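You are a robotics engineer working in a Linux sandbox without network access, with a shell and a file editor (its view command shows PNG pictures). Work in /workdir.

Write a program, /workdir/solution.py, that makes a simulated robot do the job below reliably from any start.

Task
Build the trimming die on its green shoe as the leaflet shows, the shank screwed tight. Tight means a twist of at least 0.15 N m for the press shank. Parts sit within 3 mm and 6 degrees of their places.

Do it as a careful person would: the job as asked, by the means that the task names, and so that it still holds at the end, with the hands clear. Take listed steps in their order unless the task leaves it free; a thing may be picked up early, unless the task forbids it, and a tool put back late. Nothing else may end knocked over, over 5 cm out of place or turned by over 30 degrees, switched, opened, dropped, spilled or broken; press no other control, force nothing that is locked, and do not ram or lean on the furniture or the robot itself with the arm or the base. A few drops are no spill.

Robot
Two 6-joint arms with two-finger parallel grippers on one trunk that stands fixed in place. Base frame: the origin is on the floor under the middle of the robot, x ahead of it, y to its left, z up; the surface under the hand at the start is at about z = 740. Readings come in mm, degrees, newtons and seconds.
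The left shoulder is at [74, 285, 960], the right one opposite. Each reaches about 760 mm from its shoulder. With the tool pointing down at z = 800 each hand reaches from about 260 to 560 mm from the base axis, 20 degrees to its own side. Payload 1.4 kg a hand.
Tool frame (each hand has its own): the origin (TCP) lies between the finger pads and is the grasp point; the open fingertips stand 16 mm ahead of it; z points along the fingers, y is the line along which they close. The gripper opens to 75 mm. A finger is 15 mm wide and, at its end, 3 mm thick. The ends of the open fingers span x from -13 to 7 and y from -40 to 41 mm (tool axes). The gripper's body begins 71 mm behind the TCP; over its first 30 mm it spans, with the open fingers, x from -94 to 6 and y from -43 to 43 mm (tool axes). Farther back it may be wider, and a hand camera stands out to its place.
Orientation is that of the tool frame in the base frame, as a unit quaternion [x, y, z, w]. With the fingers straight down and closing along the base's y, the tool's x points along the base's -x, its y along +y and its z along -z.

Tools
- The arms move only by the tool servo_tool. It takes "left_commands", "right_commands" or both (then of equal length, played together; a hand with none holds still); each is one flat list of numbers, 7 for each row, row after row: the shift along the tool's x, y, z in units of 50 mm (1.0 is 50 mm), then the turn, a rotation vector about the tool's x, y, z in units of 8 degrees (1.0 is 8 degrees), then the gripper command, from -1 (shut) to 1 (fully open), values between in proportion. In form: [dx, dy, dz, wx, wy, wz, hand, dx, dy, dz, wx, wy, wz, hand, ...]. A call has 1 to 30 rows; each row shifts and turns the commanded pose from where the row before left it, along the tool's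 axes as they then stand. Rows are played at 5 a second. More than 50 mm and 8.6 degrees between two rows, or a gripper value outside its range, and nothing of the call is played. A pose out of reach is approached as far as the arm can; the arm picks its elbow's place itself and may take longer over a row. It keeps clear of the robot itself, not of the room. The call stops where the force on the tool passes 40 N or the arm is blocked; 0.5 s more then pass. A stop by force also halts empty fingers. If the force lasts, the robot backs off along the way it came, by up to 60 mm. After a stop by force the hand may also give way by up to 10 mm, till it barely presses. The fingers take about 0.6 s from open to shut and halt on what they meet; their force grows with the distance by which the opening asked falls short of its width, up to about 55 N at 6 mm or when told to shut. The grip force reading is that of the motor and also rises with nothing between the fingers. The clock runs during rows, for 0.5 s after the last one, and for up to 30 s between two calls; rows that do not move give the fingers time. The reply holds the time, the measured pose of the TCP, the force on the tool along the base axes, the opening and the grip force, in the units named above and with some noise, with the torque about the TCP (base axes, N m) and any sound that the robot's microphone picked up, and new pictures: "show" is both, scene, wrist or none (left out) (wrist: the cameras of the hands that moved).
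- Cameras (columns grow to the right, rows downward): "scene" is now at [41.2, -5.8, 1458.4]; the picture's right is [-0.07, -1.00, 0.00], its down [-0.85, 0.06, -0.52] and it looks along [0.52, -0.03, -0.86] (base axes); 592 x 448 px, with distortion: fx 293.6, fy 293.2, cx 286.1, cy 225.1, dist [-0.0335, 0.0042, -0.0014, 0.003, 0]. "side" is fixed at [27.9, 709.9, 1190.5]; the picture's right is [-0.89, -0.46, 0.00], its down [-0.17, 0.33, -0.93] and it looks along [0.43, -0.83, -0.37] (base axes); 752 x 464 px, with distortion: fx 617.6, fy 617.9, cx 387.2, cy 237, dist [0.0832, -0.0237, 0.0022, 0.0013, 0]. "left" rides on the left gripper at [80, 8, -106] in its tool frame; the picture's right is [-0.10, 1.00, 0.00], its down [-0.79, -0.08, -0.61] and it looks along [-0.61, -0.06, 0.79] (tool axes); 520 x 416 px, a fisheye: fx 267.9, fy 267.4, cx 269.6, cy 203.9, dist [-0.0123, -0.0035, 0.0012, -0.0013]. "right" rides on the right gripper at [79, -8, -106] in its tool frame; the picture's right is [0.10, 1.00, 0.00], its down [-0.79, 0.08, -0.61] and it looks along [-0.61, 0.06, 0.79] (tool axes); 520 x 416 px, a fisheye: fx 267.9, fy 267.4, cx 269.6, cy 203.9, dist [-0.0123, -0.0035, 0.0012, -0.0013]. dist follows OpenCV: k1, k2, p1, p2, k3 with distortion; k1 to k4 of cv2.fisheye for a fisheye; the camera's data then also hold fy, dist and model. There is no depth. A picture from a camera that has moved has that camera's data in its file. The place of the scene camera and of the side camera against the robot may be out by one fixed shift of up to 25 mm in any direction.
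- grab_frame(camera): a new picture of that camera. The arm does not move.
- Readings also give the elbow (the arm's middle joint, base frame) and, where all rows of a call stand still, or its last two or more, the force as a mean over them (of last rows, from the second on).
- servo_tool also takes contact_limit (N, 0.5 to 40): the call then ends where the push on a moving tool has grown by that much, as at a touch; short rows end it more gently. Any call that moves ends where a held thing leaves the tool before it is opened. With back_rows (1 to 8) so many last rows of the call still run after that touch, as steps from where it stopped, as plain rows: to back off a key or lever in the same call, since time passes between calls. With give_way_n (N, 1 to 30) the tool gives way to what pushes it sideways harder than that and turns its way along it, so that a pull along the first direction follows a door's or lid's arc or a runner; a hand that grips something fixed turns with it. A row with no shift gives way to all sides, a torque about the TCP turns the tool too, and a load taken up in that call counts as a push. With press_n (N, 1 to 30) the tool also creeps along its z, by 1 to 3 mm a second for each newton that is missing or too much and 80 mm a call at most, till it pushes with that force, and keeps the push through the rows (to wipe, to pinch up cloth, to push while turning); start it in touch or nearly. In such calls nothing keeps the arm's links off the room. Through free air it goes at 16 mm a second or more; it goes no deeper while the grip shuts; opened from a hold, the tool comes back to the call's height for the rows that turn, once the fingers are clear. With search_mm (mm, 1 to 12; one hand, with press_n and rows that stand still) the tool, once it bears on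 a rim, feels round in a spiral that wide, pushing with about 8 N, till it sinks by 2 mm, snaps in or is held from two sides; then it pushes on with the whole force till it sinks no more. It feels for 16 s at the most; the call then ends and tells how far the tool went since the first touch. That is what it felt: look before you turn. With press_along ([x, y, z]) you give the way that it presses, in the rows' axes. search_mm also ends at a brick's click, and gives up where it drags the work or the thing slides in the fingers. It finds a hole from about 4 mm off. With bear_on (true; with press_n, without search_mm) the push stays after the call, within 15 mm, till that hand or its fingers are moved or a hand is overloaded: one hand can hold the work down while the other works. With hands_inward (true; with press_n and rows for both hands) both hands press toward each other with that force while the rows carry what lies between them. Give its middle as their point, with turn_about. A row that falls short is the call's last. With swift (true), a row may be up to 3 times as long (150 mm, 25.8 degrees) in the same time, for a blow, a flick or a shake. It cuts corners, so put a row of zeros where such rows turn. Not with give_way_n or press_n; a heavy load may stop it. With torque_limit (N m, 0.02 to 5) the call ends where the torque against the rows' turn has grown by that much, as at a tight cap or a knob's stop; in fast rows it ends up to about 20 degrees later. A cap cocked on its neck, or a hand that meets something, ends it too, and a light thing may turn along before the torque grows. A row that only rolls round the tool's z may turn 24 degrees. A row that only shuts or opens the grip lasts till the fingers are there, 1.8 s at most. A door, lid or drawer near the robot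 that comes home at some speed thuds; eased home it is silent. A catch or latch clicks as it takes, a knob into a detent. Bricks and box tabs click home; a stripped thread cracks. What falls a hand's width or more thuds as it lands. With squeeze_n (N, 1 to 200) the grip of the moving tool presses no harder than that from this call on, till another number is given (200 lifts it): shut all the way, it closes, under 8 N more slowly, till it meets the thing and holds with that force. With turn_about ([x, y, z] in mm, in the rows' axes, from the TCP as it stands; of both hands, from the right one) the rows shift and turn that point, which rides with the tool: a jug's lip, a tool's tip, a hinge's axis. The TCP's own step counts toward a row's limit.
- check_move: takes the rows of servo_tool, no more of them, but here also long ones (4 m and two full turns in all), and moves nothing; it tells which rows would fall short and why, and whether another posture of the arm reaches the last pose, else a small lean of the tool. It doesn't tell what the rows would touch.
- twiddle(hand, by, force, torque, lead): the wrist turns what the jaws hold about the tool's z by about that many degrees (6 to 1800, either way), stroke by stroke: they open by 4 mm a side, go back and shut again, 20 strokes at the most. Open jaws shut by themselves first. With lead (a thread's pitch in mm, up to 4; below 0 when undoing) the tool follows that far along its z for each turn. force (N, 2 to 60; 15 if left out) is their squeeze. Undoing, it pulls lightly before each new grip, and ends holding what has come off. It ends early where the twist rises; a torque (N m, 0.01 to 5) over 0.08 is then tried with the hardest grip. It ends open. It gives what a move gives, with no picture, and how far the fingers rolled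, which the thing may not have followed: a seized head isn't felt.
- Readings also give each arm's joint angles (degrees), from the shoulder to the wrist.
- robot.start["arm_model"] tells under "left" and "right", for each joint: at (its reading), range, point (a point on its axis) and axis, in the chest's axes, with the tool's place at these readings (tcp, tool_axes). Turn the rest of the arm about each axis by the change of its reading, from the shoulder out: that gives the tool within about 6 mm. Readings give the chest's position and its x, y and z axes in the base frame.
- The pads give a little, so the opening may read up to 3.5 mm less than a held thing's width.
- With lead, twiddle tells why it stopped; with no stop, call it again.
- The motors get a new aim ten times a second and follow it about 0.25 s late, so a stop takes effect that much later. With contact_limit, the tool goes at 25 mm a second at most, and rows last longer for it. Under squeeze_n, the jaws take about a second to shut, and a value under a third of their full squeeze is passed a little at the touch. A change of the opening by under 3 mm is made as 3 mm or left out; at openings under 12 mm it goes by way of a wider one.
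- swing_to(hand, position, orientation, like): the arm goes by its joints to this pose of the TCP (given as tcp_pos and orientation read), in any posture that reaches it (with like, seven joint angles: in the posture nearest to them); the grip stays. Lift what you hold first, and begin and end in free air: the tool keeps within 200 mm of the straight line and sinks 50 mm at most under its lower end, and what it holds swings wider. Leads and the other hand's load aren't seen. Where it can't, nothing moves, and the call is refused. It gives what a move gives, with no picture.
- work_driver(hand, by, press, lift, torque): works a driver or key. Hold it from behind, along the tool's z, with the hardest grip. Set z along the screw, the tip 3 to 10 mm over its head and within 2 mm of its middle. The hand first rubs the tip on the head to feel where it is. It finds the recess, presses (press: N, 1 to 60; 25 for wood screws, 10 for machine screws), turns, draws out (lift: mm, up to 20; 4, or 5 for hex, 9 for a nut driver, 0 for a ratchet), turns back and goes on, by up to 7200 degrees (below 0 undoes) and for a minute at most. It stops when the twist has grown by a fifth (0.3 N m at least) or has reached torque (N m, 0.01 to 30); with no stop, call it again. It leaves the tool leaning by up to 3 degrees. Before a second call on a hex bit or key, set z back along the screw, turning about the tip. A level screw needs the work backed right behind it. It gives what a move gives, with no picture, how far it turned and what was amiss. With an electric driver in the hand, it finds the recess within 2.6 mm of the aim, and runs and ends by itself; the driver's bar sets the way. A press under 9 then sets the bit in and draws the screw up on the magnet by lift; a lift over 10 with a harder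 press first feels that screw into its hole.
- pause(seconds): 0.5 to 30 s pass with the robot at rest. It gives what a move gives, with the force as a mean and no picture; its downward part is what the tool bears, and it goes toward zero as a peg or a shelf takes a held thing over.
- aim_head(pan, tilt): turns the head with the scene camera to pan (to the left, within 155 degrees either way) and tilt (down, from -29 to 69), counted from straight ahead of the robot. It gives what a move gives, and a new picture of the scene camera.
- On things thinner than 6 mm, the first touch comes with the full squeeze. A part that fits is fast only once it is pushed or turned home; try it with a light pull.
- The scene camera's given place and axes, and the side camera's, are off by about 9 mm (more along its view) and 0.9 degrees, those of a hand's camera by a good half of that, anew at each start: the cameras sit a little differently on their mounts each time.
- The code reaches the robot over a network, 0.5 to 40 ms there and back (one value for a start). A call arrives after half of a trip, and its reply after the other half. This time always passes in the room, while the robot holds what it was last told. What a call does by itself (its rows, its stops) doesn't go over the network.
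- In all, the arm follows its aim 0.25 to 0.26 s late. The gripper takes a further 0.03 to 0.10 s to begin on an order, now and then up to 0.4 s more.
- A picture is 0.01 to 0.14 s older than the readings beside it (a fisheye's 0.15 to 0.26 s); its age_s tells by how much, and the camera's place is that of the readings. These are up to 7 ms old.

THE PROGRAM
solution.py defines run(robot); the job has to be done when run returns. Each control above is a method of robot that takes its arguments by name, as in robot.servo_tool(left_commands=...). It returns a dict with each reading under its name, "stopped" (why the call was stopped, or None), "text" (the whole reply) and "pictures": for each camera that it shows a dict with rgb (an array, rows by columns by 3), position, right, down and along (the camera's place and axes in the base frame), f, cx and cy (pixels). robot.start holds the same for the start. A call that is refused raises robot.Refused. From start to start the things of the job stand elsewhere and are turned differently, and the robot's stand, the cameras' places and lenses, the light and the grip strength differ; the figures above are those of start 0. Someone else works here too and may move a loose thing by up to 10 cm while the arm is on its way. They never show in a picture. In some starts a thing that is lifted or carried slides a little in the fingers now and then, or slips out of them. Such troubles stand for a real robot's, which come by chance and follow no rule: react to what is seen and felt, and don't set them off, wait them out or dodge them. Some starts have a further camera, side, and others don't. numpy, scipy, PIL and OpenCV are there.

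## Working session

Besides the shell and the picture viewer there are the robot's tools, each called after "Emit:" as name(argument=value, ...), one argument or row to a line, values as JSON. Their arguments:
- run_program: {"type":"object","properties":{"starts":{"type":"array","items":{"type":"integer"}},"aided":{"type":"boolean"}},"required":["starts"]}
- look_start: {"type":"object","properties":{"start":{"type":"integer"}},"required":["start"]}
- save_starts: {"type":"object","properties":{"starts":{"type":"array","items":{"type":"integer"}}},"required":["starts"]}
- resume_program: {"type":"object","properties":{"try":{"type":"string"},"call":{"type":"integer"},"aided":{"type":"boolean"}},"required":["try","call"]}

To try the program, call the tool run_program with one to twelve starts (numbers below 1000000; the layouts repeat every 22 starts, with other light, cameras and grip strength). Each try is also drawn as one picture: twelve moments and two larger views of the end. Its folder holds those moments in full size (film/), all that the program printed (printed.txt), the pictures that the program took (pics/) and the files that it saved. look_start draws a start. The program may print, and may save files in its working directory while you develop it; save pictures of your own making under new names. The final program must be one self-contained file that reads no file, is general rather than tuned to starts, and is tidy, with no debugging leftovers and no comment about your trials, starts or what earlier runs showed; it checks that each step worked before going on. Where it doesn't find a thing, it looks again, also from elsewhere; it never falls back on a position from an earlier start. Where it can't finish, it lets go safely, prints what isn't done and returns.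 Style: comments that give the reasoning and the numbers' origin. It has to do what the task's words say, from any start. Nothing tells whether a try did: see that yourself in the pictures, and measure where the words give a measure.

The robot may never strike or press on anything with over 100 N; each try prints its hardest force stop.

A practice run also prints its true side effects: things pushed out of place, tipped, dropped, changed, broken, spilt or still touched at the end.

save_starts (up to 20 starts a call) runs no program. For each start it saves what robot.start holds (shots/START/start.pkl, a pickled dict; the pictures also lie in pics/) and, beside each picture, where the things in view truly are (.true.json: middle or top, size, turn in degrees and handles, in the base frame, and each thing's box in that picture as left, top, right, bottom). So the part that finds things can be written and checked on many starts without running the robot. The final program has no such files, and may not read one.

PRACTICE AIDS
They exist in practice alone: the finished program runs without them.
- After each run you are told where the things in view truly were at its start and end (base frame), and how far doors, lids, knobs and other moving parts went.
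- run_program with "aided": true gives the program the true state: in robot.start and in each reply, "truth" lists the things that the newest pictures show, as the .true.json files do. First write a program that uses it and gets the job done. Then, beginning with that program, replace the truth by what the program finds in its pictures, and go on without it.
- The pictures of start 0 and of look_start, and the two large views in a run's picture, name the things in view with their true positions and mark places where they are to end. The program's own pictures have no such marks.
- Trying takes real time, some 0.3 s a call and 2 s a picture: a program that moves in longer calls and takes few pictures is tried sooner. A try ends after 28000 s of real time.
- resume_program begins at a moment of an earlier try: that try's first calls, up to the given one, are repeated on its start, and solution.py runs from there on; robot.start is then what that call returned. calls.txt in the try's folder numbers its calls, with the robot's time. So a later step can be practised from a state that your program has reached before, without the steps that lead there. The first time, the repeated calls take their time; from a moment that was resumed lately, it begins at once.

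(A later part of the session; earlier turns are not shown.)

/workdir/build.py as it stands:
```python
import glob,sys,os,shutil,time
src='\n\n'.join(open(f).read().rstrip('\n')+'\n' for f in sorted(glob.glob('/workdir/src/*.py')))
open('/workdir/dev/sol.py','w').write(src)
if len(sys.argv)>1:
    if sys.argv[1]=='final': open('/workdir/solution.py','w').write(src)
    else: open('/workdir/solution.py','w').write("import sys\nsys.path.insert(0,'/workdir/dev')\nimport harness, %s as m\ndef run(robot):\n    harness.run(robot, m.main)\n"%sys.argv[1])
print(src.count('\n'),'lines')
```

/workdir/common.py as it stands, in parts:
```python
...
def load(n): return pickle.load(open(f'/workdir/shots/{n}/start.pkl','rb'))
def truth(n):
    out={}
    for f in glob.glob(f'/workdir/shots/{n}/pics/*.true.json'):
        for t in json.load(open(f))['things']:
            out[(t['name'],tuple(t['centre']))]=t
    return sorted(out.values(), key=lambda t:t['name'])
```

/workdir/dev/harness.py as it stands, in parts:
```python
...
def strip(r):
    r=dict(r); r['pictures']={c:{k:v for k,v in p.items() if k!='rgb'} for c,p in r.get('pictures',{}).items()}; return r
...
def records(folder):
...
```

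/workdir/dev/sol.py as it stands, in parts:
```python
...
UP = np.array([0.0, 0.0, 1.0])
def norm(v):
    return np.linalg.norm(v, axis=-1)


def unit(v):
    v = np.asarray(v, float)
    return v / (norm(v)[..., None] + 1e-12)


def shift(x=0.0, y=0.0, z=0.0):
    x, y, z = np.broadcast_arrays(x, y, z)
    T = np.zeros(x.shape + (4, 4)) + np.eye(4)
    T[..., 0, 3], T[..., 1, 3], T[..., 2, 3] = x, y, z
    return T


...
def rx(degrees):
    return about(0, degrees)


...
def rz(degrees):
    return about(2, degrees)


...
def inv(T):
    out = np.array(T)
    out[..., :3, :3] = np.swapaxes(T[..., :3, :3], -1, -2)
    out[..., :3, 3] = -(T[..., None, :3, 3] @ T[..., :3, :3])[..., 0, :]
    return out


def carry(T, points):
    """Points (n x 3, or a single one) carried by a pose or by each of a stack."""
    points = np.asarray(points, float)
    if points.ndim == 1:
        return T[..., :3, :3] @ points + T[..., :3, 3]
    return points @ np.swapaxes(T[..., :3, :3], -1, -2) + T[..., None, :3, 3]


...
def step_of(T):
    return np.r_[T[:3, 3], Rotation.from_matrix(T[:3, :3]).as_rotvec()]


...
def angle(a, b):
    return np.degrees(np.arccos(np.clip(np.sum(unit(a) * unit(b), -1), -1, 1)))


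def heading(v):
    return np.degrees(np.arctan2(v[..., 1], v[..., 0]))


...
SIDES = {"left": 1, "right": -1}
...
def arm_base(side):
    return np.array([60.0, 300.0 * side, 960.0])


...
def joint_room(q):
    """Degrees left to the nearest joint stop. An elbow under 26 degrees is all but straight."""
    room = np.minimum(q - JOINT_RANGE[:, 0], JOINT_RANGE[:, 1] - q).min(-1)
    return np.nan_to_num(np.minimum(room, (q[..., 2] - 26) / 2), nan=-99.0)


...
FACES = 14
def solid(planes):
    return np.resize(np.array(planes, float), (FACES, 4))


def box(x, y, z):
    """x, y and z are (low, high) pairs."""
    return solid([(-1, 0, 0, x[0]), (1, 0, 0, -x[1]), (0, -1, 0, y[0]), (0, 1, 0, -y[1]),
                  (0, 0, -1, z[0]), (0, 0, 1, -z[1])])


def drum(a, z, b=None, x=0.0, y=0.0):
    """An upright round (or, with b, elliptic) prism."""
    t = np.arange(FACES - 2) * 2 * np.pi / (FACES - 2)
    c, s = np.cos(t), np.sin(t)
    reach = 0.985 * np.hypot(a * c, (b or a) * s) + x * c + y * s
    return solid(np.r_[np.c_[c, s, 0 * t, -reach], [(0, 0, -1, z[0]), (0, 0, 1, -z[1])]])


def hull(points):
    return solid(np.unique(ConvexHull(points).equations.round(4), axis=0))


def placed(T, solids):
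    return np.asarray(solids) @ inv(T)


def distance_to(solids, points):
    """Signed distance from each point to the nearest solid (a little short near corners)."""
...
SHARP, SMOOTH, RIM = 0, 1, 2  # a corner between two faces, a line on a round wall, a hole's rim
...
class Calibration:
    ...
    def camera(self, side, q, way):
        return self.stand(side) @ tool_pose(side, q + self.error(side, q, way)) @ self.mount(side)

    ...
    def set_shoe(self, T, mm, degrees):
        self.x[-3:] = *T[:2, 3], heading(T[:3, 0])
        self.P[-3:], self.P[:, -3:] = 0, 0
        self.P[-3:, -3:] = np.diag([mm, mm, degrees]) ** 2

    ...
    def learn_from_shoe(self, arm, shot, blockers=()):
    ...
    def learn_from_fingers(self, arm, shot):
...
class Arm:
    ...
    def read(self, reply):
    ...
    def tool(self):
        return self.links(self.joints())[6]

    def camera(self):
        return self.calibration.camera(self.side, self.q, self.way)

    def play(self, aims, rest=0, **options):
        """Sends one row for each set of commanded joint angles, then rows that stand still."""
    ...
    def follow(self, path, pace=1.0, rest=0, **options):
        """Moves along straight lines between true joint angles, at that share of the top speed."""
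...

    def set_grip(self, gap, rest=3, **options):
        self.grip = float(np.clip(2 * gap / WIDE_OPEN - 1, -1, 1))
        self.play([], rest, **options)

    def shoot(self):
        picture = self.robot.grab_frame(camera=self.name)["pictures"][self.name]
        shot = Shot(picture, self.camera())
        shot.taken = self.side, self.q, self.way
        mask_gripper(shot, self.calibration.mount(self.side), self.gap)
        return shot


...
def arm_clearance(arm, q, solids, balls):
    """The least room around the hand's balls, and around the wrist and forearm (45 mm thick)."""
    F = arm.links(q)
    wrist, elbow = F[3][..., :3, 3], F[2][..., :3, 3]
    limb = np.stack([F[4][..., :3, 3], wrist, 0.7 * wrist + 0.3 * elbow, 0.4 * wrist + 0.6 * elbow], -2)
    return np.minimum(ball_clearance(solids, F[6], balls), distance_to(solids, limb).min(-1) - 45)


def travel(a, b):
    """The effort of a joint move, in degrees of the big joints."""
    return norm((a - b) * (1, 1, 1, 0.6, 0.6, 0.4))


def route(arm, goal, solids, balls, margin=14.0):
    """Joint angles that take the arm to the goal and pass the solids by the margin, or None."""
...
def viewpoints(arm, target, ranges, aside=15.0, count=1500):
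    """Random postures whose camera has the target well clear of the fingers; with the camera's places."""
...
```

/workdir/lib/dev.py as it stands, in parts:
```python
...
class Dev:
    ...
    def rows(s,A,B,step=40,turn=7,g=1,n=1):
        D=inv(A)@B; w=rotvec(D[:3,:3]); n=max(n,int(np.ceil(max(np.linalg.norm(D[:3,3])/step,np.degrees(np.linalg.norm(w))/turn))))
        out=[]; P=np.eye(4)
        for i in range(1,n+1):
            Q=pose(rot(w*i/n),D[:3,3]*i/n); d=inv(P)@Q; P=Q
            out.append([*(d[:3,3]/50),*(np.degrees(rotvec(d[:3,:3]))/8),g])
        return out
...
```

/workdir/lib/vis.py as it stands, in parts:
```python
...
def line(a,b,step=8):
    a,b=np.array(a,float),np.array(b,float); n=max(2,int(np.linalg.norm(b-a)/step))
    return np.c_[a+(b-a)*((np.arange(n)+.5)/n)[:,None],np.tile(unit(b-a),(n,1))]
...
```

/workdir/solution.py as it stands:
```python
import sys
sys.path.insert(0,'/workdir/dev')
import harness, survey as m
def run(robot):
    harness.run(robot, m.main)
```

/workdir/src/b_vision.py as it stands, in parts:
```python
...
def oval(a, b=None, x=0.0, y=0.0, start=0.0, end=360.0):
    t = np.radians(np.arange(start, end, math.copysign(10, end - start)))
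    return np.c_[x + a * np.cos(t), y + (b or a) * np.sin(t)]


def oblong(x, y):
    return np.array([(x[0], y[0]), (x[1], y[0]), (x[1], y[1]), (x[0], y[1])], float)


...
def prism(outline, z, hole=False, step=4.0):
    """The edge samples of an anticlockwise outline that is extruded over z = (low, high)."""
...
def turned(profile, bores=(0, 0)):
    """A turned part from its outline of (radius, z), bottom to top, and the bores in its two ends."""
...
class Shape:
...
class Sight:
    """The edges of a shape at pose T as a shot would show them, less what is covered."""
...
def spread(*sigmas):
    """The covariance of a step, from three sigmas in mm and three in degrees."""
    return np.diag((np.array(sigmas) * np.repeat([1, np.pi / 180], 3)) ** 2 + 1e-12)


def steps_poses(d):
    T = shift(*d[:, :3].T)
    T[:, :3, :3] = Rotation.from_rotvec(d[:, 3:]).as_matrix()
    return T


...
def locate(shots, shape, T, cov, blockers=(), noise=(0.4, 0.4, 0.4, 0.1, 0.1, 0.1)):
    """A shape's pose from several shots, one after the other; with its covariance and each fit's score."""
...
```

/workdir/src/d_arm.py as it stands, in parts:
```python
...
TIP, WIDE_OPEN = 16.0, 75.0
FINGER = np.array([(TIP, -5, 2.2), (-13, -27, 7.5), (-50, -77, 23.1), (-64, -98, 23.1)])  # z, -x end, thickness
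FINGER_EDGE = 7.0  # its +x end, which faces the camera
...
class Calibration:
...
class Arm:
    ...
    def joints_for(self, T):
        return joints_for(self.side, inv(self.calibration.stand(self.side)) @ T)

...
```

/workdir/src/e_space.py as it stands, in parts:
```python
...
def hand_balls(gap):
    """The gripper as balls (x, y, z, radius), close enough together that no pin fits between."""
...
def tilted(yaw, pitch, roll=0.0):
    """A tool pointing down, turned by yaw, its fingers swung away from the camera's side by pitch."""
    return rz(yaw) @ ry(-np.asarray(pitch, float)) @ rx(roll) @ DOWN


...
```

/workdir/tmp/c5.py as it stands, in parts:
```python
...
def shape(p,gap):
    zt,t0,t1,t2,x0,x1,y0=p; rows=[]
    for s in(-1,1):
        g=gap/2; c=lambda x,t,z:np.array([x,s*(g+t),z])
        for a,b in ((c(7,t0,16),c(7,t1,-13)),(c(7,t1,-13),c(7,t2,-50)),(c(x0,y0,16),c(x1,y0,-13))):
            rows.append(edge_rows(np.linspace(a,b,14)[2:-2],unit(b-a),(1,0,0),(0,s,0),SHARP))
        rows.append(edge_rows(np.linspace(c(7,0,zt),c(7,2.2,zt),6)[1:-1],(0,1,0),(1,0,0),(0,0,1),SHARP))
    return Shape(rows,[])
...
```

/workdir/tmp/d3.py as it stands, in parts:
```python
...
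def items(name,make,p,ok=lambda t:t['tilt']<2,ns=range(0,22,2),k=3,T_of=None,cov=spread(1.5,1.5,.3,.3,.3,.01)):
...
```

View /workdir/tmp/a.png

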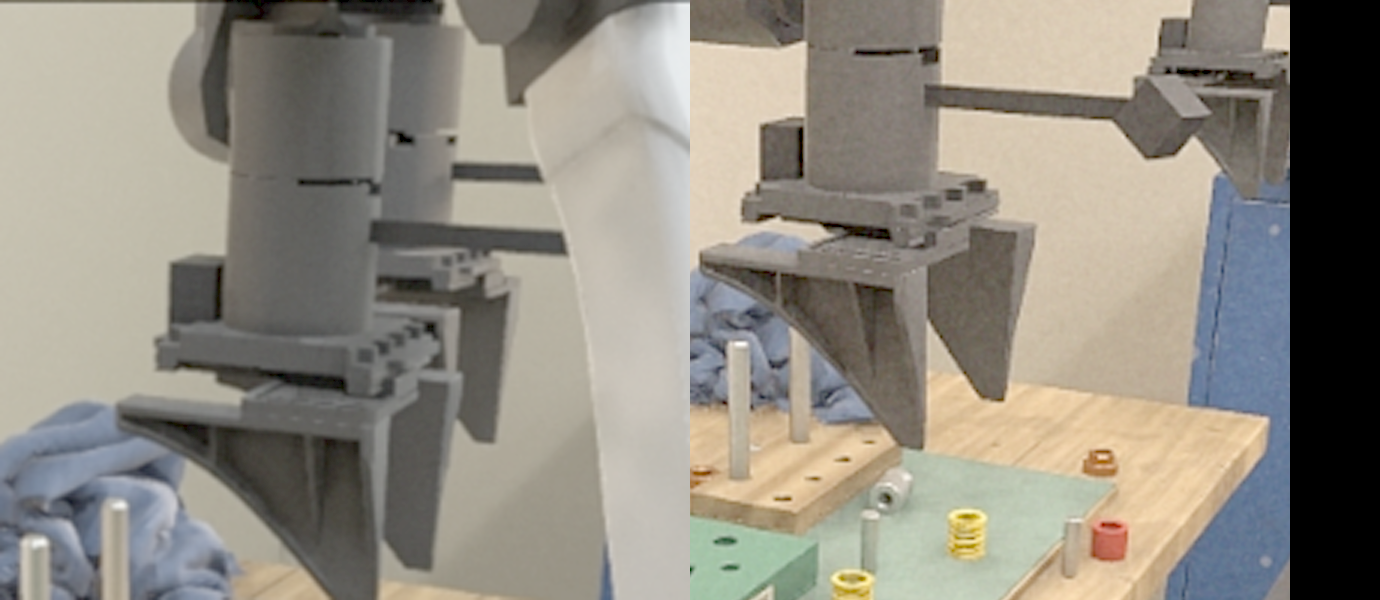

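```bash
cd /workdir && git init -q 2>/dev/null; mv src/d_arm.py src/c_arm.py; mv src/e_space.py src/d_space.py; rm src/c_parts.py
cat > src/e_parts.py <<'E'
# ---------------------------------------------------------------------------
# The parts. Each has its origin in its middle and z up as it is built in. The sizes
# were measured by fitting these shapes to pictures from the hand cameras.
# ---------------------------------------------------------------------------

TABLE_TOP, MAT_TOP, SHOE_TOP = 740.0, 752.0, 784.0
DOWEL_PLACES = [(x, y) for x in (-38, 38) for y in (-25, 25)]
PILLAR_PLACES = [(-76, 0), (76, 0)]
SHOE = Shape([prism(oblong((-105, 105), (-54.9, 54.9)), (-31, 0), step=7),
              prism(oval(30.5, 10.7), (-31, 0), hole=True),
              *[prism(oval(6.2, x=x, y=y), (-31, 0), hole=True) for x, y in DOWEL_PLACES],
              *[prism(oval(8.2, x=x, y=y), (-31, 0), hole=True) for x, y in PILLAR_PLACES]],
             [box((-105, 105), (-55, 55), (-32, 0))])  # its origin is on its top


def tube(radius, height, bore=0.0):
    return turned([(radius, -height / 2), (radius, height / 2)], (bore, bore))


def plate(thickness, opening, hole):
    z = (-thickness / 2, thickness / 2)
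    return Shape([prism(oblong((-96, 96), (-22.9, 22.9)), z, step=6), prism(oval(*opening), z, hole=True),
                  *[prism(oval(hole, x=x), z, hole=True) for x, _ in PILLAR_PLACES]], [box((-96, 96), (-23, 23), z)])


def die_block():
    z, notch = (-9, 9), oval(32, 11.6, y=19, start=0, end=-181)
    return Shape([prism(np.r_[[(-52, 19.2), (-52, -19.2), (52, -19.2), (52, 19.2)], notch], z),
                  *[prism(oval(6.8, x=x, y=-5.5), z, hole=True) for x in (-38, 38)]],
                 [box((-52, 52), (-19.3, 7.5), z), box((-52, -24), (-19.3, 19.3), z), box((24, 52), (-19.3, 19.3), z)])


def punch():
    blade, head, stud = (-25, 16), (16, 25), (25, 37)
    return Shape([prism(oval(30, 10), blade), prism(oblong((-36.3, 36.3), (-15.4, 15.4)), head), prism(oval(4.5), stud)],
                 [drum(30, blade, 10), box((-36.3, 36.3), (-15.4, 15.4), head), drum(4.7, stud)])


def grips(width, face, middles, pitches=range(-96, 97, 6), rolls=(0,), base=np.eye(4)):
    """Ways to close the jaws along y on a face (x range, z range), with a pad's middle near one of the
    given (x, z): the tool's poses in the part's frame, the width, and a cost for a weak or skew hold."""
    k, ahead, pitch, roll = (v.ravel() for v in np.meshgrid(range(len(middles)), (4, 8, 12), pitches, rolls))
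    x, z = np.array(middles, float)[k].T
    G = shift(x, 0, z) @ rx(roll) @ tilted(0, pitch) @ shift(z=-ahead)
    points = np.array([(u, 0, v) for u in np.arange(face[0][0], face[0][1] + 0.1, 2) for v in np.arange(*face[1], 1.0)])
    across, _, along = np.moveaxis(carry(inv(G), points + 0.5 * UP), -1, 0)
    on = ((-14 < along) & (along < TIP - 1) & (across < FINGER_EDGE - 1)
          & (across > np.interp(-along, -FINGER[:, 0], FINGER[:, 1]) + 1))
    count = on.sum(1) + 1e-9
    scatter = sum((on * v ** 2).sum(1) / count - ((on * v).sum(1) / count) ** 2 for v in (across, along))
    span = np.sqrt(12 * np.maximum(scatter, 0))  # the length of a line of contact that resists twisting as well
    cost = (12 / np.maximum(span, 1)) ** 2 + (ahead / 12) ** 3 + (roll / 5) ** 2 + (x / 10) ** 2 + (pitch / 70) ** 2
    good = span > 5.5
    return base @ G[good], np.full(good.sum(), width), cost[good]


class Kind:
    """What is known about one kind of part, and the seats (poses in the shoe's frame) that it goes to."""

    def __init__(self, name, shape, ways, seats, lead, turns=24, flips=False):
        self.name, self.shape, self.seats = name, shape, seats
        self.grips, self.widths, self.costs = (np.concatenate(column) for column in zip(*ways))
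        self.lead = lead  # how far above its seat it first meets what guides it
        self.round = turns > 2
        self.spins = rz(np.arange(turns) * 360 / turns)
        self.likes = np.concatenate([self.spins, self.spins @ rx(180)]) if flips else self.spins
        points = shape.edges[shape.edges[:, 12] != RIM, :3]
        _, picks = np.unique(np.round(points / 7), axis=0, return_index=True)
        self.points, self.corners = points[picks], points[ConvexHull(points).vertices]


def seats(places, z):
    return [shift(x, y, z) for x, y in places]


def round_grips(radius, z, middles):
    return [grips(2 * radius, ((0, 0), z), [(0, m) for m in middles])]


def flat_grips(width, x, z, middles):
    return [grips(width, ((-x, x), z), middles, range(-66, 67, 6), (-12, -8, -4, 0, 4, 8, 12))]


PIN = Kind("dowel pin", turned([(5.3, -22), (5.8, -21), (5.8, 21), (5.3, 22)]), round_grips(6, (-21, 21), (8, 12, 16)),
           seats(DOWEL_PLACES, 0), 22, flips=True)
BLOCK = Kind("die block", die_block(), flat_grips(27.5, 16, (-9, 9), [(0, 2), (0, 6)]),
             [rz(turn) @ shift(0, -19.5, 9) for turn in (0, 180)], 22, turns=1)
PILLAR = Kind("guide pillar", tube(7.8, 122), round_grips(8, (-60, 60), (15, 30, 45, 54)), seats(PILLAR_PLACES, 35), 26)
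COLLAR = Kind("stop collar", tube(12.9, 23.6, 8.6), round_grips(13, (-12, 12), (0, 4, 8)),
              seats(PILLAR_PLACES, 12), 96, flips=True)
STRIPPER = Kind("stripper plate", plate(8, (33.8, 13.8), 9.2), flat_grips(46, 30, (-4, 4), [(x, z) for x in (-8, 0, 8) for z in (0, 3)]),
                [shift(z=28)], 72, turns=2)
SPRING = Kind("die spring", tube(13.5, 27.4, 8.6), round_grips(13.5, (-14, 14), (0, 4, 8)),
              seats(PILLAR_PLACES, 46), 64, flips=True)
PLATE = Kind("punch plate", plate(10, (32, 12.2), 11.7), flat_grips(46, 30, (-5, 5), [(x, z) for x in (-8, 0, 8) for z in (0, 3)]),
             [shift(z=65)], 36, turns=2)
BUSH = Kind("guide bush", turned([(11.2, -8.8), (11.2, 0), (14.3, 0), (14.3, 8.8)], (8.7, 8.7)),
            round_grips(14.4, (0, 9), (4, 7, 10)), seats(PILLAR_PLACES, 70), 35)
PUNCH = Kind("punch", punch(), flat_grips(31, 30, (16, 25), [(x, z) for x in (-8, 0, 8) for z in (21, 24, 27)]),
             [shift(z=54)], 41, turns=2)
SHANK = Kind("press shank", turned([(12, -19.3), (12, 3.7), (9.7, 4.2), (12, 13.4), (12, 19.3)], (4.8, 0)),
             round_grips(12, (-19, 19), (-4, 2, 8)), [shift(z=98.3)], 12)
KINDS = [PIN, BLOCK, PILLAR, COLLAR, STRIPPER, SPRING, PLATE, BUSH, PUNCH, SHANK]  # in the leaflet's order


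class Part:
    def __init__(self, kind, T, cov=None):
        self.kind, self.T, self.cov = kind, T, spread(2, 2, 1, 1, 1, 2) if cov is None else cov
        self.seat = None  # its pose in the shoe's frame, once it is built in

    def solids(self):
        return placed(self.T, self.kind.shape.solids)
E
cat > src/g_plan.py <<'E'
# ---------------------------------------------------------------------------
# Choosing grasps
# ---------------------------------------------------------------------------

JAW_ROOM = 6.0  # between a part and each open finger: three times the arm's usual miss
HOVER = 45.0  # above a grasp, from where the camera still sees the part's foot


def raised(arm, T, height):
    """Joint angles for tool poses lifted by that much, and drawn in a little where the arm is at full stretch."""
    q = arm.joints_for(shift(z=height) @ T)
    inward = unit((arm_base(arm.side) - T[..., :3, 3]) * (1, 1, 0)) * 0.4 * height + UP * height
    return np.where(joint_room(q)[..., None] > 2, q, arm.joints_for(shift(*np.moveaxis(inward, -1, 0)) @ T))


class Stances:
    """How an arm can stand to hold a part at pose T: for each grip, a cost for each pose that looks alike.

    The hand has to come and go straight from above, and to reach as far as rise above T too.
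    """

    def __init__(self, arm, kind, T, solids, rise, likes, grips=None, widths=None):
        self.arm, self.kind, self.poses = arm, kind, T @ likes
        grips, widths = (kind.grips, kind.widths) if grips is None else (grips, widths)
        self.tools = self.poses @ grips[:, None]
        self.solids = np.concatenate([solids, placed(T, kind.shape.solids)])
        self.gaps = np.minimum(widths + 2 * JAW_ROOM, WIDE_OPEN)
        self.q = arm.joints_for(self.tools)
        room = np.where(self.tools[..., 2, 2] < 0.2, joint_room(self.q), -1)  # never from below
        near = room > 1
        room[near] = np.minimum(room[near], joint_room(arm.joints_for(shift(z=rise) @ self.tools[near])))
        self.costs = np.where(room > 1, 6 / np.maximum(room, 1), np.inf)
        self.checked = np.zeros(len(grips), bool)

    def check(self, rows):
        """Adds the cost of tight room to those grips; this is the slow part, so it is done on demand."""
        for gap in np.unique(self.gaps[rows]):
            chosen = np.zeros(len(self.checked), bool)
            chosen[rows] = ~self.checked[rows] & (self.gaps[rows] == gap)
            self.checked |= chosen
            at = np.nonzero(chosen[:, None] & np.isfinite(self.costs))
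            if not len(at[0]):
                continue
            balls = hand_balls(gap)
            room = distance_to(self.solids, carry(self.tools[at], balls[:, :3])) - balls[:, 3]
            # An error of the hand's angle counts for more the farther a ball is from the fingertips.
            room = (room / (1 + norm(balls[:, :3] - TIP * UP) / 70)).min(1)
            self.costs[at] += np.where(room > 1.0, (3 / np.maximum(room, 1.0)) ** 2, np.inf)

    def best(self):
        return self.costs.min(1)


def best_grip(costs, *stances):
    """The grip with the least cost over some stances: (cost, its number)."""
    while True:
        total = costs + sum(s.best() for s in stances)
        order = np.argsort(total)[:24]
        order = order[np.isfinite(total[order])]
        if not len(order):
            return np.inf, None
        if all(s.checked[order[0]] for s in stances):
            return total[order[0]], order[0]
        for s in stances:
            s.check(order)
E
python3 build.py
cat > dev/tw.py <<'E'
"""Worlds from the truth (development only)."""
import sys; sys.path[:0]=['/workdir','/workdir/dev']
from harness import *; from sol import *; from common import truth
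NAMES={k.name:k for k in KINDS}
def tpose(t):
    T=shift(*t['centre'])@rz(t['yaw'])
    return T@rx(t['tilt']) if t['tilt']>2 else T
def fixtures(sp):
    """from the stripper's pose"""
    M=shift(*sp[:2,3])@rz((heading(sp[:3,0])%180)-90)@shift(45,-260)
    out=[box((-235,600),(-900,900),(600,740)),box((-175,90),(-405,395),(700,752)),box((-5,87),(-360,-172),(700,782)),
         box((-76,76),(199,213),(700,760)),box((-76,76),(307,321),(700,760)),box((-8,8),(206,314),(700,760))]
    return M,placed(M,np.array(out+[solid([(-1,0,0,120),(0,1,0,-215),(0,-1,0,-215),(0,0,1,-960),(-.9,0,.42,120*.9-.42*740)])]))
class FakeArm(Arm):
    def __init__(s,name):
        s.name,s.side,s.calibration=name,SIDES[name],Calibration()
E
cat > tmp/p1.py <<'E'
import sys; sys.path[:0]=['/workdir/dev']
from tw import *; from data import PUNCH_AT
print([(k.name,len(k.grips)) for k in KINDS])
arms=[FakeArm(n) for n in SIDES]
for n in range(22):
    tr=truth(n); t0=time.time()
    sh=[t for t in tr if t['name']=='die shoe'][0]; S=shift(*sh['centre'][:2],784)@rz(sh['yaw'])
    parts=[Part(NAMES[t['name']],tpose(t)) for t in tr if t['name'] in NAMES and t['name']!='punch plate']
    sp=[p for p in parts if p.kind is STRIPPER][0].T; M,fix=fixtures(sp)
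    parts.append(Part(PLATE,M@shift(45,260,765)@rz(90)))
    fix=np.concatenate([fix,placed(S,SHOE.solids)]); line=''
    for kind in KINDS[:8]:
        seats_=list(kind.seats); line+=' |'+kind.name.split()[1][:4]
        while seats_:
            loose=[p for p in parts if p.kind is kind and p.seat is None]
            if not loose: break
            opts=[]
            for a in arms:
                st=np.concatenate([fix]+[o.solids() for o in parts if o not in loose])
                put=[Stances(a,kind,S@s,st,kind.lead+10,kind.spins) for s in seats_]
                for p in loose:
                    pk=Stances(a,kind,p.T,np.concatenate([fix]+[o.solids() for o in parts if o is not p]),30,kind.likes)
                    opts+=[(*best_grip(kind.costs,pk,u),a.name,p,i) for i,u in enumerate(put)]
            c,g,an,p,i=min(opts,key=lambda o:o[0]); p.seat=seats_.pop(i); p.T=S@p.seat
            line+=' %s%.0f'%(an[0],c) if g is not None else ' XX'
    print('%2d'%n,S[:2,3].round(),line,'%.0fs'%(time.time()-t0))
E
python3 tmp/p1.py
```

```text
1118 lines
[('dowel pin', 297), ('die block', 966), ('guide pillar', 396), ('stop collar', 297), ('stripper plate', 2898), ('die spring', 297), ('punch plate', 2898), ('guide bush', 247), ('punch', 4347), ('press shank', 297)]
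 0 [521. -49.]  |pin r2 r2 r2 r5 |bloc XX XX |pill r2 r2 |coll r2 l4 |plat l5 |spri r2 r3 |plat l4 |bush l10 r10 2s
 1 [529. -39.]  |pin r2 r2 r3 r5 |bloc XX XX |pill r2 r2 |coll r2 l3 |plat l7 |spri r2 l3 |plat l4 |bush l10 r10 2s
 2 [576.  51.]  |pin r3 r3 r3 XX |bloc XX XX |pill r2 r3 |coll l3 r6 |plat l13 |spri l2 r4 |plat l11 |bush l10 r10 2s
 3 [530. 130.]  |pin l2 l2 l3 XX |bloc XX XX |pill r2 l2 |coll l2 r3 |plat l4 |spri l2 l2 |plat l3 |bush XX XX 2s
 4 [427.  19.]  |pin r2 l2 r2 r2 |bloc XX XX |pill r2 r2 |coll r2 r5 |plat l3 |spri r2 r3 |plat l3 |bush l9 r10 3s
 5 [530. 130.]  |pin l2 r3 l3 r5 |bloc XX XX |pill r2 l2 |coll r3 l8 |plat l4 |spri r2 XX |plat l3 |bush l10 XX 2s
 6 [480. -20.]  |pin r2 l2 r2 l3 |bloc XX XX |pill r2 r2 |coll r2 l3 |plat l4 |spri r2 r4 |plat l3 |bush r9 r11 3s
 7 [480.  80.]  |pin l2 l2 r2 r3 |bloc XX XX |pill r2 r2 |coll r2 r5 |plat l4 |spri l2 r2 |plat l3 |bush l10 r10 2s
 8 [480. 130.]  |pin l2 r2 r3 l5 |bloc XX XX |pill r2 l2 |coll l2 r3 |plat l3 |spri l2 r2 |plat l3 |bush l9 XX 3s
 9 [514. -66.]  |pin r2 r2 r2 r3 |bloc XX XX |pill r2 r2 |coll r2 r5 |plat l7 |spri r2 r3 |plat l4 |bush r10 l10 3s
10 [480.  80.]  |pin l2 l3 r3 XX |bloc XX XX |pill r2 r2 |coll l2 r2 |plat l4 |spri r2 r3 |plat l3 |bush l9 l18 3s
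11 [473.  59.]  |pin r2 l2 r2 r3 |bloc XX XX |pill r2 r2 |coll l3 XX |plat l4 |spri r2 l2 |plat l3 |bush l9 r10 2s
12 [530.  30.]  |pin r2 r3 r3 r3 |bloc XX XX |pill r2 r2 |coll r2 r5 |plat l5 |spri r2 r3 |plat l5 |bush r10 r10 2s
13 [480.  30.]  |pin l2 r2 r2 r3 |bloc XX XX |pill r2 r2 |coll r2 r5 |plat l4 |spri r2 r2 |plat l3 |bush l9 r11 3s
14 [483.  63.]  |pin l2 r2 r2 l2 |bloc XX XX |pill r2 r2 |coll l2 r3 |plat l4 |spri r2 l2 |plat l3 |bush l10 XX 3s
15 [480. -70.]  |pin r2 r2 r3 XX |bloc XX XX |pill r2 r2 |coll r2 l2 |plat l5 |spri r4 r4 |plat l4 |bush r9 l10 3s
16 [580. -70.]  |pin r2 r2 r3 XX |bloc XX XX |pill r2 r2 |coll r3 r5 |plat XX |spri r2 r11 |plat l15 |bush XX XX 2s
17 [530. -20.]  |pin r2 r2 r2 XX |bloc XX XX |pill r2 r2 |coll r2 r7 |plat l6 |spri r2 l2 |plat l5 |bush r10 XX 2s
18 [473.  59.]  |pin l2 r3 r4 XX |bloc XX XX |pill r2 r2 |coll l2 r2 |plat l4 |spri r2 r3 |plat l3 |bush l9 r11 3s
19 [483. -89.]  |pin r2 r2 r2 r7 |bloc XX XX |pill r2 r2 |coll r2 l3 |plat r6 |spri r2 r2 |plat l6 |bush r9 XX 3s
20 [481.  39.]  |pin l2 r2 r3 XX |bloc XX XX |pill r2 r2 |coll l2 r3 |plat l4 |spri l2 r2 |plat l3 |bush r10 XX 2s
21 [530. 130.]  |pin l2 r3 XX |bloc XX XX |pill r2 l2 |coll l2 l9 |plat l4 |spri r3 XX |plat l3 |bush l10 l10 2s
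```

```bash
cd /workdir && python3 - <<'E'
s=open('src/e_parts.py').read()
s=s.replace('''[box((-52, 52), (-19.3, 7.5), z), box((-52, -24), (-19.3, 19.3), z), box((24, 52), (-19.3, 19.3), z)])''',
'''[box((-52, 52), (-19.3, 7.5), z),
                  *[hull([(end * x, y, h) for x, y in ((12, 7.5), (27, 12), (32, 19.3), (52, 19.3), (52, 0), (12, 0))
                          for h in z]) for end in (-1, 1)]])''')
s=s.replace('''def flat_grips(width, x, z, middles):
    return [grips(width, ((-x, x), z), middles, range(-66, 67, 6), (-12, -8, -4, 0, 4, 8, 12))]''','''def flat_grips(width, x, z, middles, y=0.0):
    return [grips(width, ((-x, x), z), middles, range(-66, 67, 6), (-12, -8, -4, 0, 4, 8, 12), shift(y=y))]''')
s=s.replace("flat_grips(27.5, 16, (-9, 9), [(0, 2), (0, 6)])","flat_grips(27.6, 16, (-9, 9), [(0, 2), (0, 6)], -5.5)")
s=s.replace("round_grips(14.4, (0, 9), (4, 7, 10))","round_grips(14.4, (0, 9), (2, 4.5, 7))")
open('src/e_parts.py','w').write(s)
s=open('src/c_arm.py').read()
s=s.replace('''    def set_grip(self, gap''','''    def glide(self, T, pace=1.0, rest=0, **options):
        """Moves the tool along a straight line."""
        start = self.tool()
        step = step_of(inv(start) @ T)
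        count = math.ceil(norm(step[:3]) / 15 + 0.01)
        path = self.joints_for(start @ steps_poses(np.linspace(0, step, count + 1)[1:]))
        return np.isfinite(path).all() and self.follow(path, pace, rest, **options)

    def set_grip(self, gap''')
open('src/c_arm.py','w').write(s)
E
python3 build.py; python3 tmp/p1.py | cut -c1-60 | head -30; python3 - <<'E'
import sys; sys.path[:0]=['/workdir/dev']
from harness import *
L=records('/workdir/runs/008_start13'); print(L[5][2]['text'])
E
```

```text
1128 lines
[('dowel pin', 297), ('die block', 966), ('guide pillar', 39
 0 [521. -49.]  |pin r2 r2 r2 r5 |bloc l3 r16 |pill r2 r2 |c
 1 [529. -39.]  |pin r2 r2 r3 r5 |bloc l3 r4 |pill r2 r2 |co
 2 [576.  51.]  |pin r3 r3 r3 XX |bloc l4 XX |pill r2 r3 |co
 3 [530. 130.]  |pin l2 l2 l3 XX |bloc l3 l6 |pill r2 l2 |co
 4 [427.  19.]  |pin r2 l2 r2 r2 |bloc XX XX |pill r2 r2 |co
 5 [530. 130.]  |pin l2 r3 l3 r5 |bloc l2 XX |pill r2 l2 |co
 6 [480. -20.]  |pin r2 l2 r2 l3 |bloc l4 l18 |pill r2 r2 |c
 7 [480.  80.]  |pin l2 l2 r2 r3 |bloc l2 l4 |pill r2 r2 |co
 8 [480. 130.]  |pin l2 r2 r3 l5 |bloc l3 l14 |pill r2 l2 |c
 9 [514. -66.]  |pin r2 r2 r2 r3 |bloc l3 XX |pill r2 r2 |co
10 [480.  80.]  |pin l2 l3 r3 XX |bloc l2 XX |pill r2 r2 |co
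11 [473.  59.]  |pin r2 l2 r2 r3 |bloc l2 r4 |pill r2 r2 |co
12 [530.  30.]  |pin r2 r3 r3 r3 |bloc l3 l6 |pill r2 r2 |co
13 [480.  30.]  |pin l2 r2 r2 r3 |bloc l2 l5 |pill r2 r2 |co
14 [483.  63.]  |pin l2 r2 r2 l2 |bloc l2 XX |pill r2 r2 |co
15 [480. -70.]  |pin r2 r2 r3 XX |bloc XX XX |pill r2 r2 |co
16 [580. -70.]  |pin r2 r2 r3 XX |bloc l6 XX |pill r2 r2 |co
17 [530. -20.]  |pin r2 r2 r2 XX |bloc l6 r10 |pill r2 r2 |c
18 [473.  59.]  |pin l2 r3 r4 XX |bloc l16 XX |pill r2 r2 |c
19 [483. -89.]  |pin r2 r2 r2 r7 |bloc r3 l4 |pill r2 r2 |co
20 [481.  39.]  |pin l2 r2 r3 XX |bloc l2 r11 |pill r2 r2 |c
21 [530. 130.]  |pin l2 r3 XX |bloc l7 XX |pill r2 l2 |coll 
clock: 14.8
left_tcp_pos: [432.9, -12.4, 986.2]
left_orientation: [0.93, 0.3, 0.144, 0.155]
left_ft_force: [-0.5, 0.1, 1.3]
left_mean force: [-0.19, 0.07, 1.18]
left_torque: [0.03, 0.04, 0.04]
left_finger_gap: 75.0
left_finger_force: 0.1
left_joint angles: [47.7, 25.1, 0.0, 79.0, 52.6, 97.6, -98.1]
left_elbow: [148.9, 202.0, 1198.9]
right_tcp_pos: [207.3, -561.3, 1061.5]
right_orientation: [0.496, 0.858, -0.074, 0.112]
right_ft_force: [1.1, 0.4, -0.7]
right_mean force: [0.56, -0.15, -1.02]
right_torque: [0.05, 0.07, -0.04]
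right_finger_gap: 75.0
right_finger_force: 0.1
right_joint angles: [-60.1, 4.3, 0.0, 80.6, 79.7, 90.9, -0.2]
right_elbow: [80.0, -333.8, 1223.0]
left joints allow a turn about the tool's z of: [10.0, -220.0]
chest position: [-0.2, -0.1, 960.1]
chest axes: [[1.0, 0.0, 0.0], [0.0, 1.0, 0.0], [0.0, 0.0, 1.0]]
head pan, tilt: [0.1, 58.0]
```

```bash
cd /workdir && cat > src/h_job.py <<'E'
# ---------------------------------------------------------------------------
# The job
# ---------------------------------------------------------------------------

PARK = np.array([-60.0, 5, 80, 80, 90, 0])  # swung out to the arm's own side, out of the head camera's view


class Trouble(Exception):
    """A step has not gone as planned."""


class Job:
    def __init__(self, robot):
        self.robot, self.calibration = robot, Calibration()
        self.arms = [Arm(robot, name, self.calibration) for name in SIDES]
        self.parts, self.fixtures = [], np.zeros((0, FACES, 4))
        self.held, self.in_hand = None, None  # the part in the jaws, and its pose in the tool frame

    def solids(self, *without):
        return np.concatenate([self.fixtures, placed(self.calibration.shoe(), SHOE.solids)]
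                              + [part.solids() for part in self.parts if part not in without])

    def go(self, arm, q, rest=3):
        for other in self.arms:
            if other is not arm and abs(other.q - PARK).max() > 10:
                self.go(other, PARK, 0)
        balls = hand_balls(WIDE_OPEN * (arm.grip + 1) / 2 if self.held is None else arm.gap)
        if self.held:
            points = carry(self.in_hand, self.held.kind.points)
            balls = np.r_[balls, np.c_[points, np.zeros(len(points))]]
        path = route(arm, q, self.solids(self.held), balls)
        if path is None:
            raise Trouble("no clear way for the arm")
        if not arm.follow(path, 0.7 if self.held else 1.0, rest):
            raise Trouble(f"the arm was stopped: {arm.reply['stopped']}")

    def look(self, arm):
        """A picture from the hand, which also serves to calibrate if the shoe is in it."""
        shot = arm.shoot()
        if self.held:
            self.held.T = arm.tool() @ self.in_hand
        shot.shoe = self.calibration.learn_from_shoe(
            arm, shot, np.concatenate([self.fixtures] + [part.solids() for part in self.parts]))
        for part in self.parts:
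            if part.seat is not None:
                part.T = self.calibration.shoe() @ part.seat
        if self.held:
            self.held.T = arm.tool() @ self.in_hand
        return shot

    def calibrate(self, arm, solids):
        """Eight pictures of the shoe from postures as different as can be; two of them also show the fingers."""
        shoe = self.calibration.shoe()[:3, 3]
        q, eyes = viewpoints(arm, shoe, (200, 430), 25)
        good = ((arm_clearance(arm, q, solids, hand_balls(WIDE_OPEN)) > 15)
                & (angle(eyes - shoe, UP) < 52) & (eyes[:, 0] < shoe[0] + 40))
        q, eyes = q[good], eyes[good]
        chosen = [np.argmin(angle(eyes - shoe, UP) + abs(norm(eyes - shoe) - 300) / 5)]
        while len(chosen) < 8:
            chosen.append(norm(q[:, None] - q[chosen]).min(1).argmax())
        for count in range(8):
            k = min(chosen, key=lambda k: travel(q[k], arm.q)) if count else chosen[0]
            chosen.remove(k)
            arm.set_opening(20 if count == 1 else WIDE_OPEN)
            self.go(arm, q[k])
            shot = arm.shoot()
            if count < 2:
                self.calibration.learn_from_fingers(arm, shot)
                shot.T = arm.camera()
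            self.calibration.learn_from_shoe(arm, shot)
            yield shot
E
python3 - <<'E'
s=open('/workdir/src/c_arm.py').read()
s=s.replace('''    def set_grip(self, gap, rest=3, **options):
        self.grip = float(np.clip(2 * gap / WIDE_OPEN - 1, -1, 1))
        self.play([], rest, **options)
''','''    def set_opening(self, gap):
        """The fingers follow with the next rows."""
        self.grip = float(np.clip(2 * gap / WIDE_OPEN - 1, -1, 1))
''')
open('/workdir/src/c_arm.py','w').write(s)
E
cat > dev/ck.py <<'E'
"""Checkpoints for resume_program, and logging helpers."""
from tw import *
import io
class Pk(pickle.Pickler):
    def persistent_id(s,o): return 'robot' if isinstance(o,(Rec,Replay)) else ('kind',o.name) if isinstance(o,Kind) else None
class Un(pickle.Unpickler):
    def persistent_load(s,i): return s.robot if i=='robot' else NAMES[i[1]]
BASE=0
def save(job,tag=''):
    n=BASE+job.robot.n; os.makedirs('ck',exist_ok=True)
    for a in job.arms: a.reply=strip(a.reply)
    Pk(open('ck/%03d_%.1f.pkl'%(n,job.robot.last['clock']),'wb')).dump(job); log('== checkpoint',n,tag,'t=%.0f'%job.robot.last['clock'])
def restore(robot,file=None):
    global BASE
    if file is None:
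        if robot.start.get('clock',0)==0: return None
        folder,BASE=open('/workdir/dev/resume.txt').read().split(); BASE=int(BASE); file=glob.glob('/workdir/runs/%s/ck/%03d_*'%(folder,BASE))[0]
    u=Un(open(file,'rb')); u.robot=robot; return u.load()
def start_no(): return int(os.getcwd().split('start')[1].split('_')[0])
def deg(T): d=step_of(T); return np.r_[d[:3],np.degrees(d[3:])]
NPIC=[0]
def overlay(shot,items,tag=''):
    im=cv2.resize(np.ascontiguousarray((255*(shot.rgb[:,:,::-1]/255.)**.75).astype(np.uint8)),None,fx=2,fy=2,interpolation=cv2.INTER_CUBIC)
    for shape,T,bl,col in items:
        for u in Sight(shot,shape,T,bl).uv: cv2.circle(im,tuple(np.round(u*2+.5).astype(int)),1,col,-1)
    cv2.putText(im,tag,(5,25),0,.8,(0,0,255),2); os.makedirs('ov',exist_ok=True); NPIC[0]+=1; cv2.imwrite('ov/%03d.jpg'%NPIC[0],im); return NPIC[0]
def truth_job(robot,cls=None):
    job=(cls or Job)(robot); tr=truth(start_no()%22)
    sh=[t for t in tr if t['name']=='die shoe'][0]; S=shift(*sh['centre'][:2],784)@rz(sh['yaw']%180)
    job.calibration.set_shoe(S,.3,.3)
    job.parts=[Part(NAMES[t['name']],tpose(t)) for t in tr if t['name'] in NAMES and t['name']!='punch plate']
    M,fix=fixtures([p for p in job.parts if p.kind is STRIPPER][0].T); job.parts.append(Part(PLATE,M@shift(45,260,765)@rz(90)))
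    for a in job.arms: a.follow([PARK])
    job.fixtures=safe=np.array([box((-500,2000),(-2000,2000),(0,900)),box((S[0,3]+70,2000),(S[1,3]-220,S[1,3]+220),(0,975))])
    for a in job.arms: list(job.calibrate(a,safe))
    job.fixtures=fix; return job
E
cat > dev/e1.py <<'E'
from ck import *
def state(a,tag):
    r=a.reply; log('  ',tag,'t',r['clock'],'tool',a.tool()[:3,3],'F',a.force,'Tq',np.array(r[a.name+'_torque']),'gap',a.gap,'aim-q',a.aim-a.q,r['stopped'] or '',[(k,v) for k,v in r.items() if not any(w in k for w in('left','right','clock','text','pict','chest','head','stopped'))] or '')
def choose(job,kind):
    S=job.calibration.shoe(); loose=[p for p in job.parts if p.kind is kind and p.seat is None]; opts=[]
    free=[s for s in kind.seats if not any(p.kind is kind and p.seat is not None and norm(p.seat[:3,3]-s[:3,3])<8 for p in job.parts)]
    for a in job.arms:
        put=[Stances(a,kind,S@s,job.solids(*loose),kind.lead+10,kind.spins) for s in free]
        for p in loose:
            pk=Stances(a,kind,p.T,job.solids(p),30,kind.likes)
            opts+=[(*best_grip(kind.costs,pk,u),a,p,pk,u,s) for s,u in zip(free,put)]
    return min(opts,key=lambda o:o[0])
def refit(job,a,p,cov,tag):
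    shot=job.look(a); T,c,sc=locate([shot],p.kind.shape,p.T,cov,job.solids(p)); S=job.calibration.shoe()
    n=overlay(shot,[(p.kind.shape,T,job.solids(p),(255,0,255)),(SHOE,S,job.solids(),(0,255,255))],tag)
    log('  ',tag,'pic',n,'shoe %.2f %d %s'%(shot.shoe.score,shot.shoe.count,shot.shoe.used),'part',sc,deg(inv(p.T)@T),'sd',np.sqrt(np.diag(c))*[1,1,1,57,57,57]); return T,c
def pick(job,a,p,pk,g,squeeze=200):
    kind=p.kind; k=pk.costs[g].argmin(); p.T=pk.poses[k]; G=kind.grips[g]
    log('pick',kind.name,a.name,'at',p.T[:3,3],'grip',G[:3,3],'pitch %.0f'%angle(G[:3,2],-UP),'q',pk.q[g,k])
    a.set_opening(pk.gaps[g]); job.go(a,raised(a,p.T@G,HOVER))
    p.T,_=refit(job,a,p,spread(2,2,1,.5,.5,0 if kind.round else 2),'hover')
    a.glide(shift(z=12)@p.T@G,.6,2); state(a,'near'); log('     miss',deg(inv(shift(z=12)@p.T@G)@a.tool()))
    a.glide(p.T@G,.15,2); state(a,'at'); log('     miss',deg(inv(p.T@G)@a.tool()))
    a.grip=-1; a.play([],5,squeeze_n=squeeze); state(a,'shut')
    job.held,job.in_hand=p,inv(a.tool())@p.T; log('     in hand',deg(G@job.in_hand))
    T=shift(z=45)@a.tool(); a.glide(T,.3,3); state(a,'lifted'); log('     miss',deg(inv(T)@a.tool()))
    T,_=refit(job,a,p,spread(1.5,1.5,1.5,1,1,0 if kind.round else 1),'held'); job.in_hand=inv(a.tool())@T; log('     in hand',deg(G@job.in_hand))
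def over(job,a,p,seat,spin,h):
    goal=lambda:shift(z=h)@job.calibration.shoe()@seat@spin@inv(job.in_hand)
    job.go(a,raised(a,goal(),12)); T,_=refit(job,a,p,spread(1,1,1,1,1,0 if p.kind.round else 1),'over'); job.in_hand=inv(a.tool())@T
    a.glide(goal(),.15,2); state(a,'over'); log('     miss',deg(inv(goal()@job.in_hand)@a.tool()@job.in_hand))
def main(robot):
    job=restore(robot) or truth_job(robot); save(job,'calibrated')
    for i in range(2):
        c,g,a,p,pk,put,seat=choose(job,PIN); pick(job,a,p,pk,g); spin=PIN.spins[put.costs[g].argmin()]
        over(job,a,p,seat,spin,22+4); save(job,'over')
        down=(a.tool()[:3,:3].T@-UP).tolist()
        if i==0:
            for z in range(8):
                a.glide(shift(z=-4)@a.tool() if z==0 else shift(z=-4)@T,.1,3); T=shift(z=-4)@T if z else a.tool(); state(a,'step%d'%z)
                if a.force[2]>20: break
        else:
            a.play([],5,press_n=12,search_mm=4,press_along=down); state(a,'search'); log(a.reply['text'][-500:])
        refit(job,a,p,spread(1,1,2,1,1,0),'in')
        a.play([],8,press_n=25,press_along=down); state(a,'press'); a.aim=a.q.copy()
        a.set_opening(26); a.play([],4); state(a,'open'); job.held=None; p.seat=seat; p.T=job.calibration.shoe()@seat
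        a.glide(shift(z=45)@a.tool(),.4,3); state(a,'up'); refit(job,a,p,spread(1,1,6,1,1,0),'after')
E
python3 build.py e1
```

```text
1201 lines
```

Emit:
run_program(
  starts=[13],
)

```text
start 13: the program ran to its end; ended at 150 s after 72 calls; force stops 0; side effects: die dowel0 is still touched; picture: runs/012_start13/film.png
truly, at the start (base frame, mm): die shoe middle [480.0, 30.0, 768.0], turned -90.0 degrees; dowel pin middle [386.0, -122.0, 774.0], turned 107.0 degrees; dowel pin middle [277.0, -265.0, 762.0], turned -36.0 degrees; dowel pin middle [272.0, -343.0, 762.0], turned 178.0 degrees; dowel pin middle [394.0, 11.0, 774.0], turned 74.0 degrees; die block middle [316.0, 392.0, 761.0], turned -95.0 degrees; guide pillar middle [546.0, -185.0, 819.0], turned -90.0 degrees; stop collar middle [273.0, -308.0, 752.0], turned 78.0 degrees; die spring middle [352.0, -71.0, 766.0], turned -12.0 degrees; guide bush middle [310.0, 0.0, 761.0], turned -16.0 degrees; die block middle [310.0, 229.0, 761.0], turned -29.0 degrees; guide pillar middle [546.0, -285.0, 819.0], turned -90.0 degrees; stop collar middle [443.0, -274.0, 764.0], turned -144.0 degrees; die spring middle [337.0, -391.0, 754.0], turned 35.0 degrees; guide bush middle [430.0, -345.0, 761.0], turned -105.0 degrees; stripper plate middle [435.0, 290.0, 764.0], turned -90.0 degrees
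truly, at the end (base frame, mm): die shoe middle [480.0, 30.0, 768.0], turned -90.0 degrees; dowel pin middle [385.0, -123.0, 818.0], turned 107.0 degrees; dowel pin middle [277.0, -265.0, 762.0], turned -36.0 degrees; dowel pin middle [272.0, -343.0, 762.0], turned 178.0 degrees; dowel pin middle [455.0, 68.0, 784.0], turned -105.0 degrees; die block middle [316.0, 392.0, 761.0], turned -95.0 degrees; guide pillar middle [546.0, -185.0, 819.0], turned -90.0 degrees; stop collar middle [273.0, -308.0, 752.0], turned 78.0 degrees; die spring middle [352.0, -71.0, 766.0], turned -12.0 degrees; guide bush middle [310.0, 0.0, 761.0], turned -16.0 degrees; die block middle [310.0, 229.0, 761.0], turned -29.0 degrees; guide pillar middle [546.0, -285.0, 819.0], turned -90.0 degrees; stop collar middle [443.0, -274.0, 764.0], turned -144.0 degrees; die spring middle [337.0, -391.0, 754.0], turned 35.0 degrees; guide bush middle [430.0, -345.0, 761.0], turned -105.0 degrees; stripper plate middle [435.0, 290.0, 764.0], turned -90.0 degrees
))@T
    ~~~~~~^^^^^^^^^^^^^^^^^^^^^^^
  File "/workdir/dev/sol.py", line 1156, in go
    self.go(other, PARK, 0)
    ~~~~~~~^^^^^^^^^^^^^^^^
  File "/workdir/dev/sol.py", line 1156, in go
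    self.go(other, PARK, 0)
    ~~~~~~~^^^^^^^^^^^^^^^^
  File "/workdir/dev/sol.py", line 1156, in go
    self.go(other, PARK, 0)
    ~~~~~~~^^^^^^^^^^^^^^^^
  [Previous line repeated 989 more times]
  File "/workdir/dev/sol.py", line 1155, in go
    if other is not arm and abs(other.q - PARK).max() > 10:
                            ~~~~~~~~~~~~~~~~~~~~~~~^^
RecursionError: maximum recursion depth exceeded

calls 72 clock 150.2 cpu 3
```

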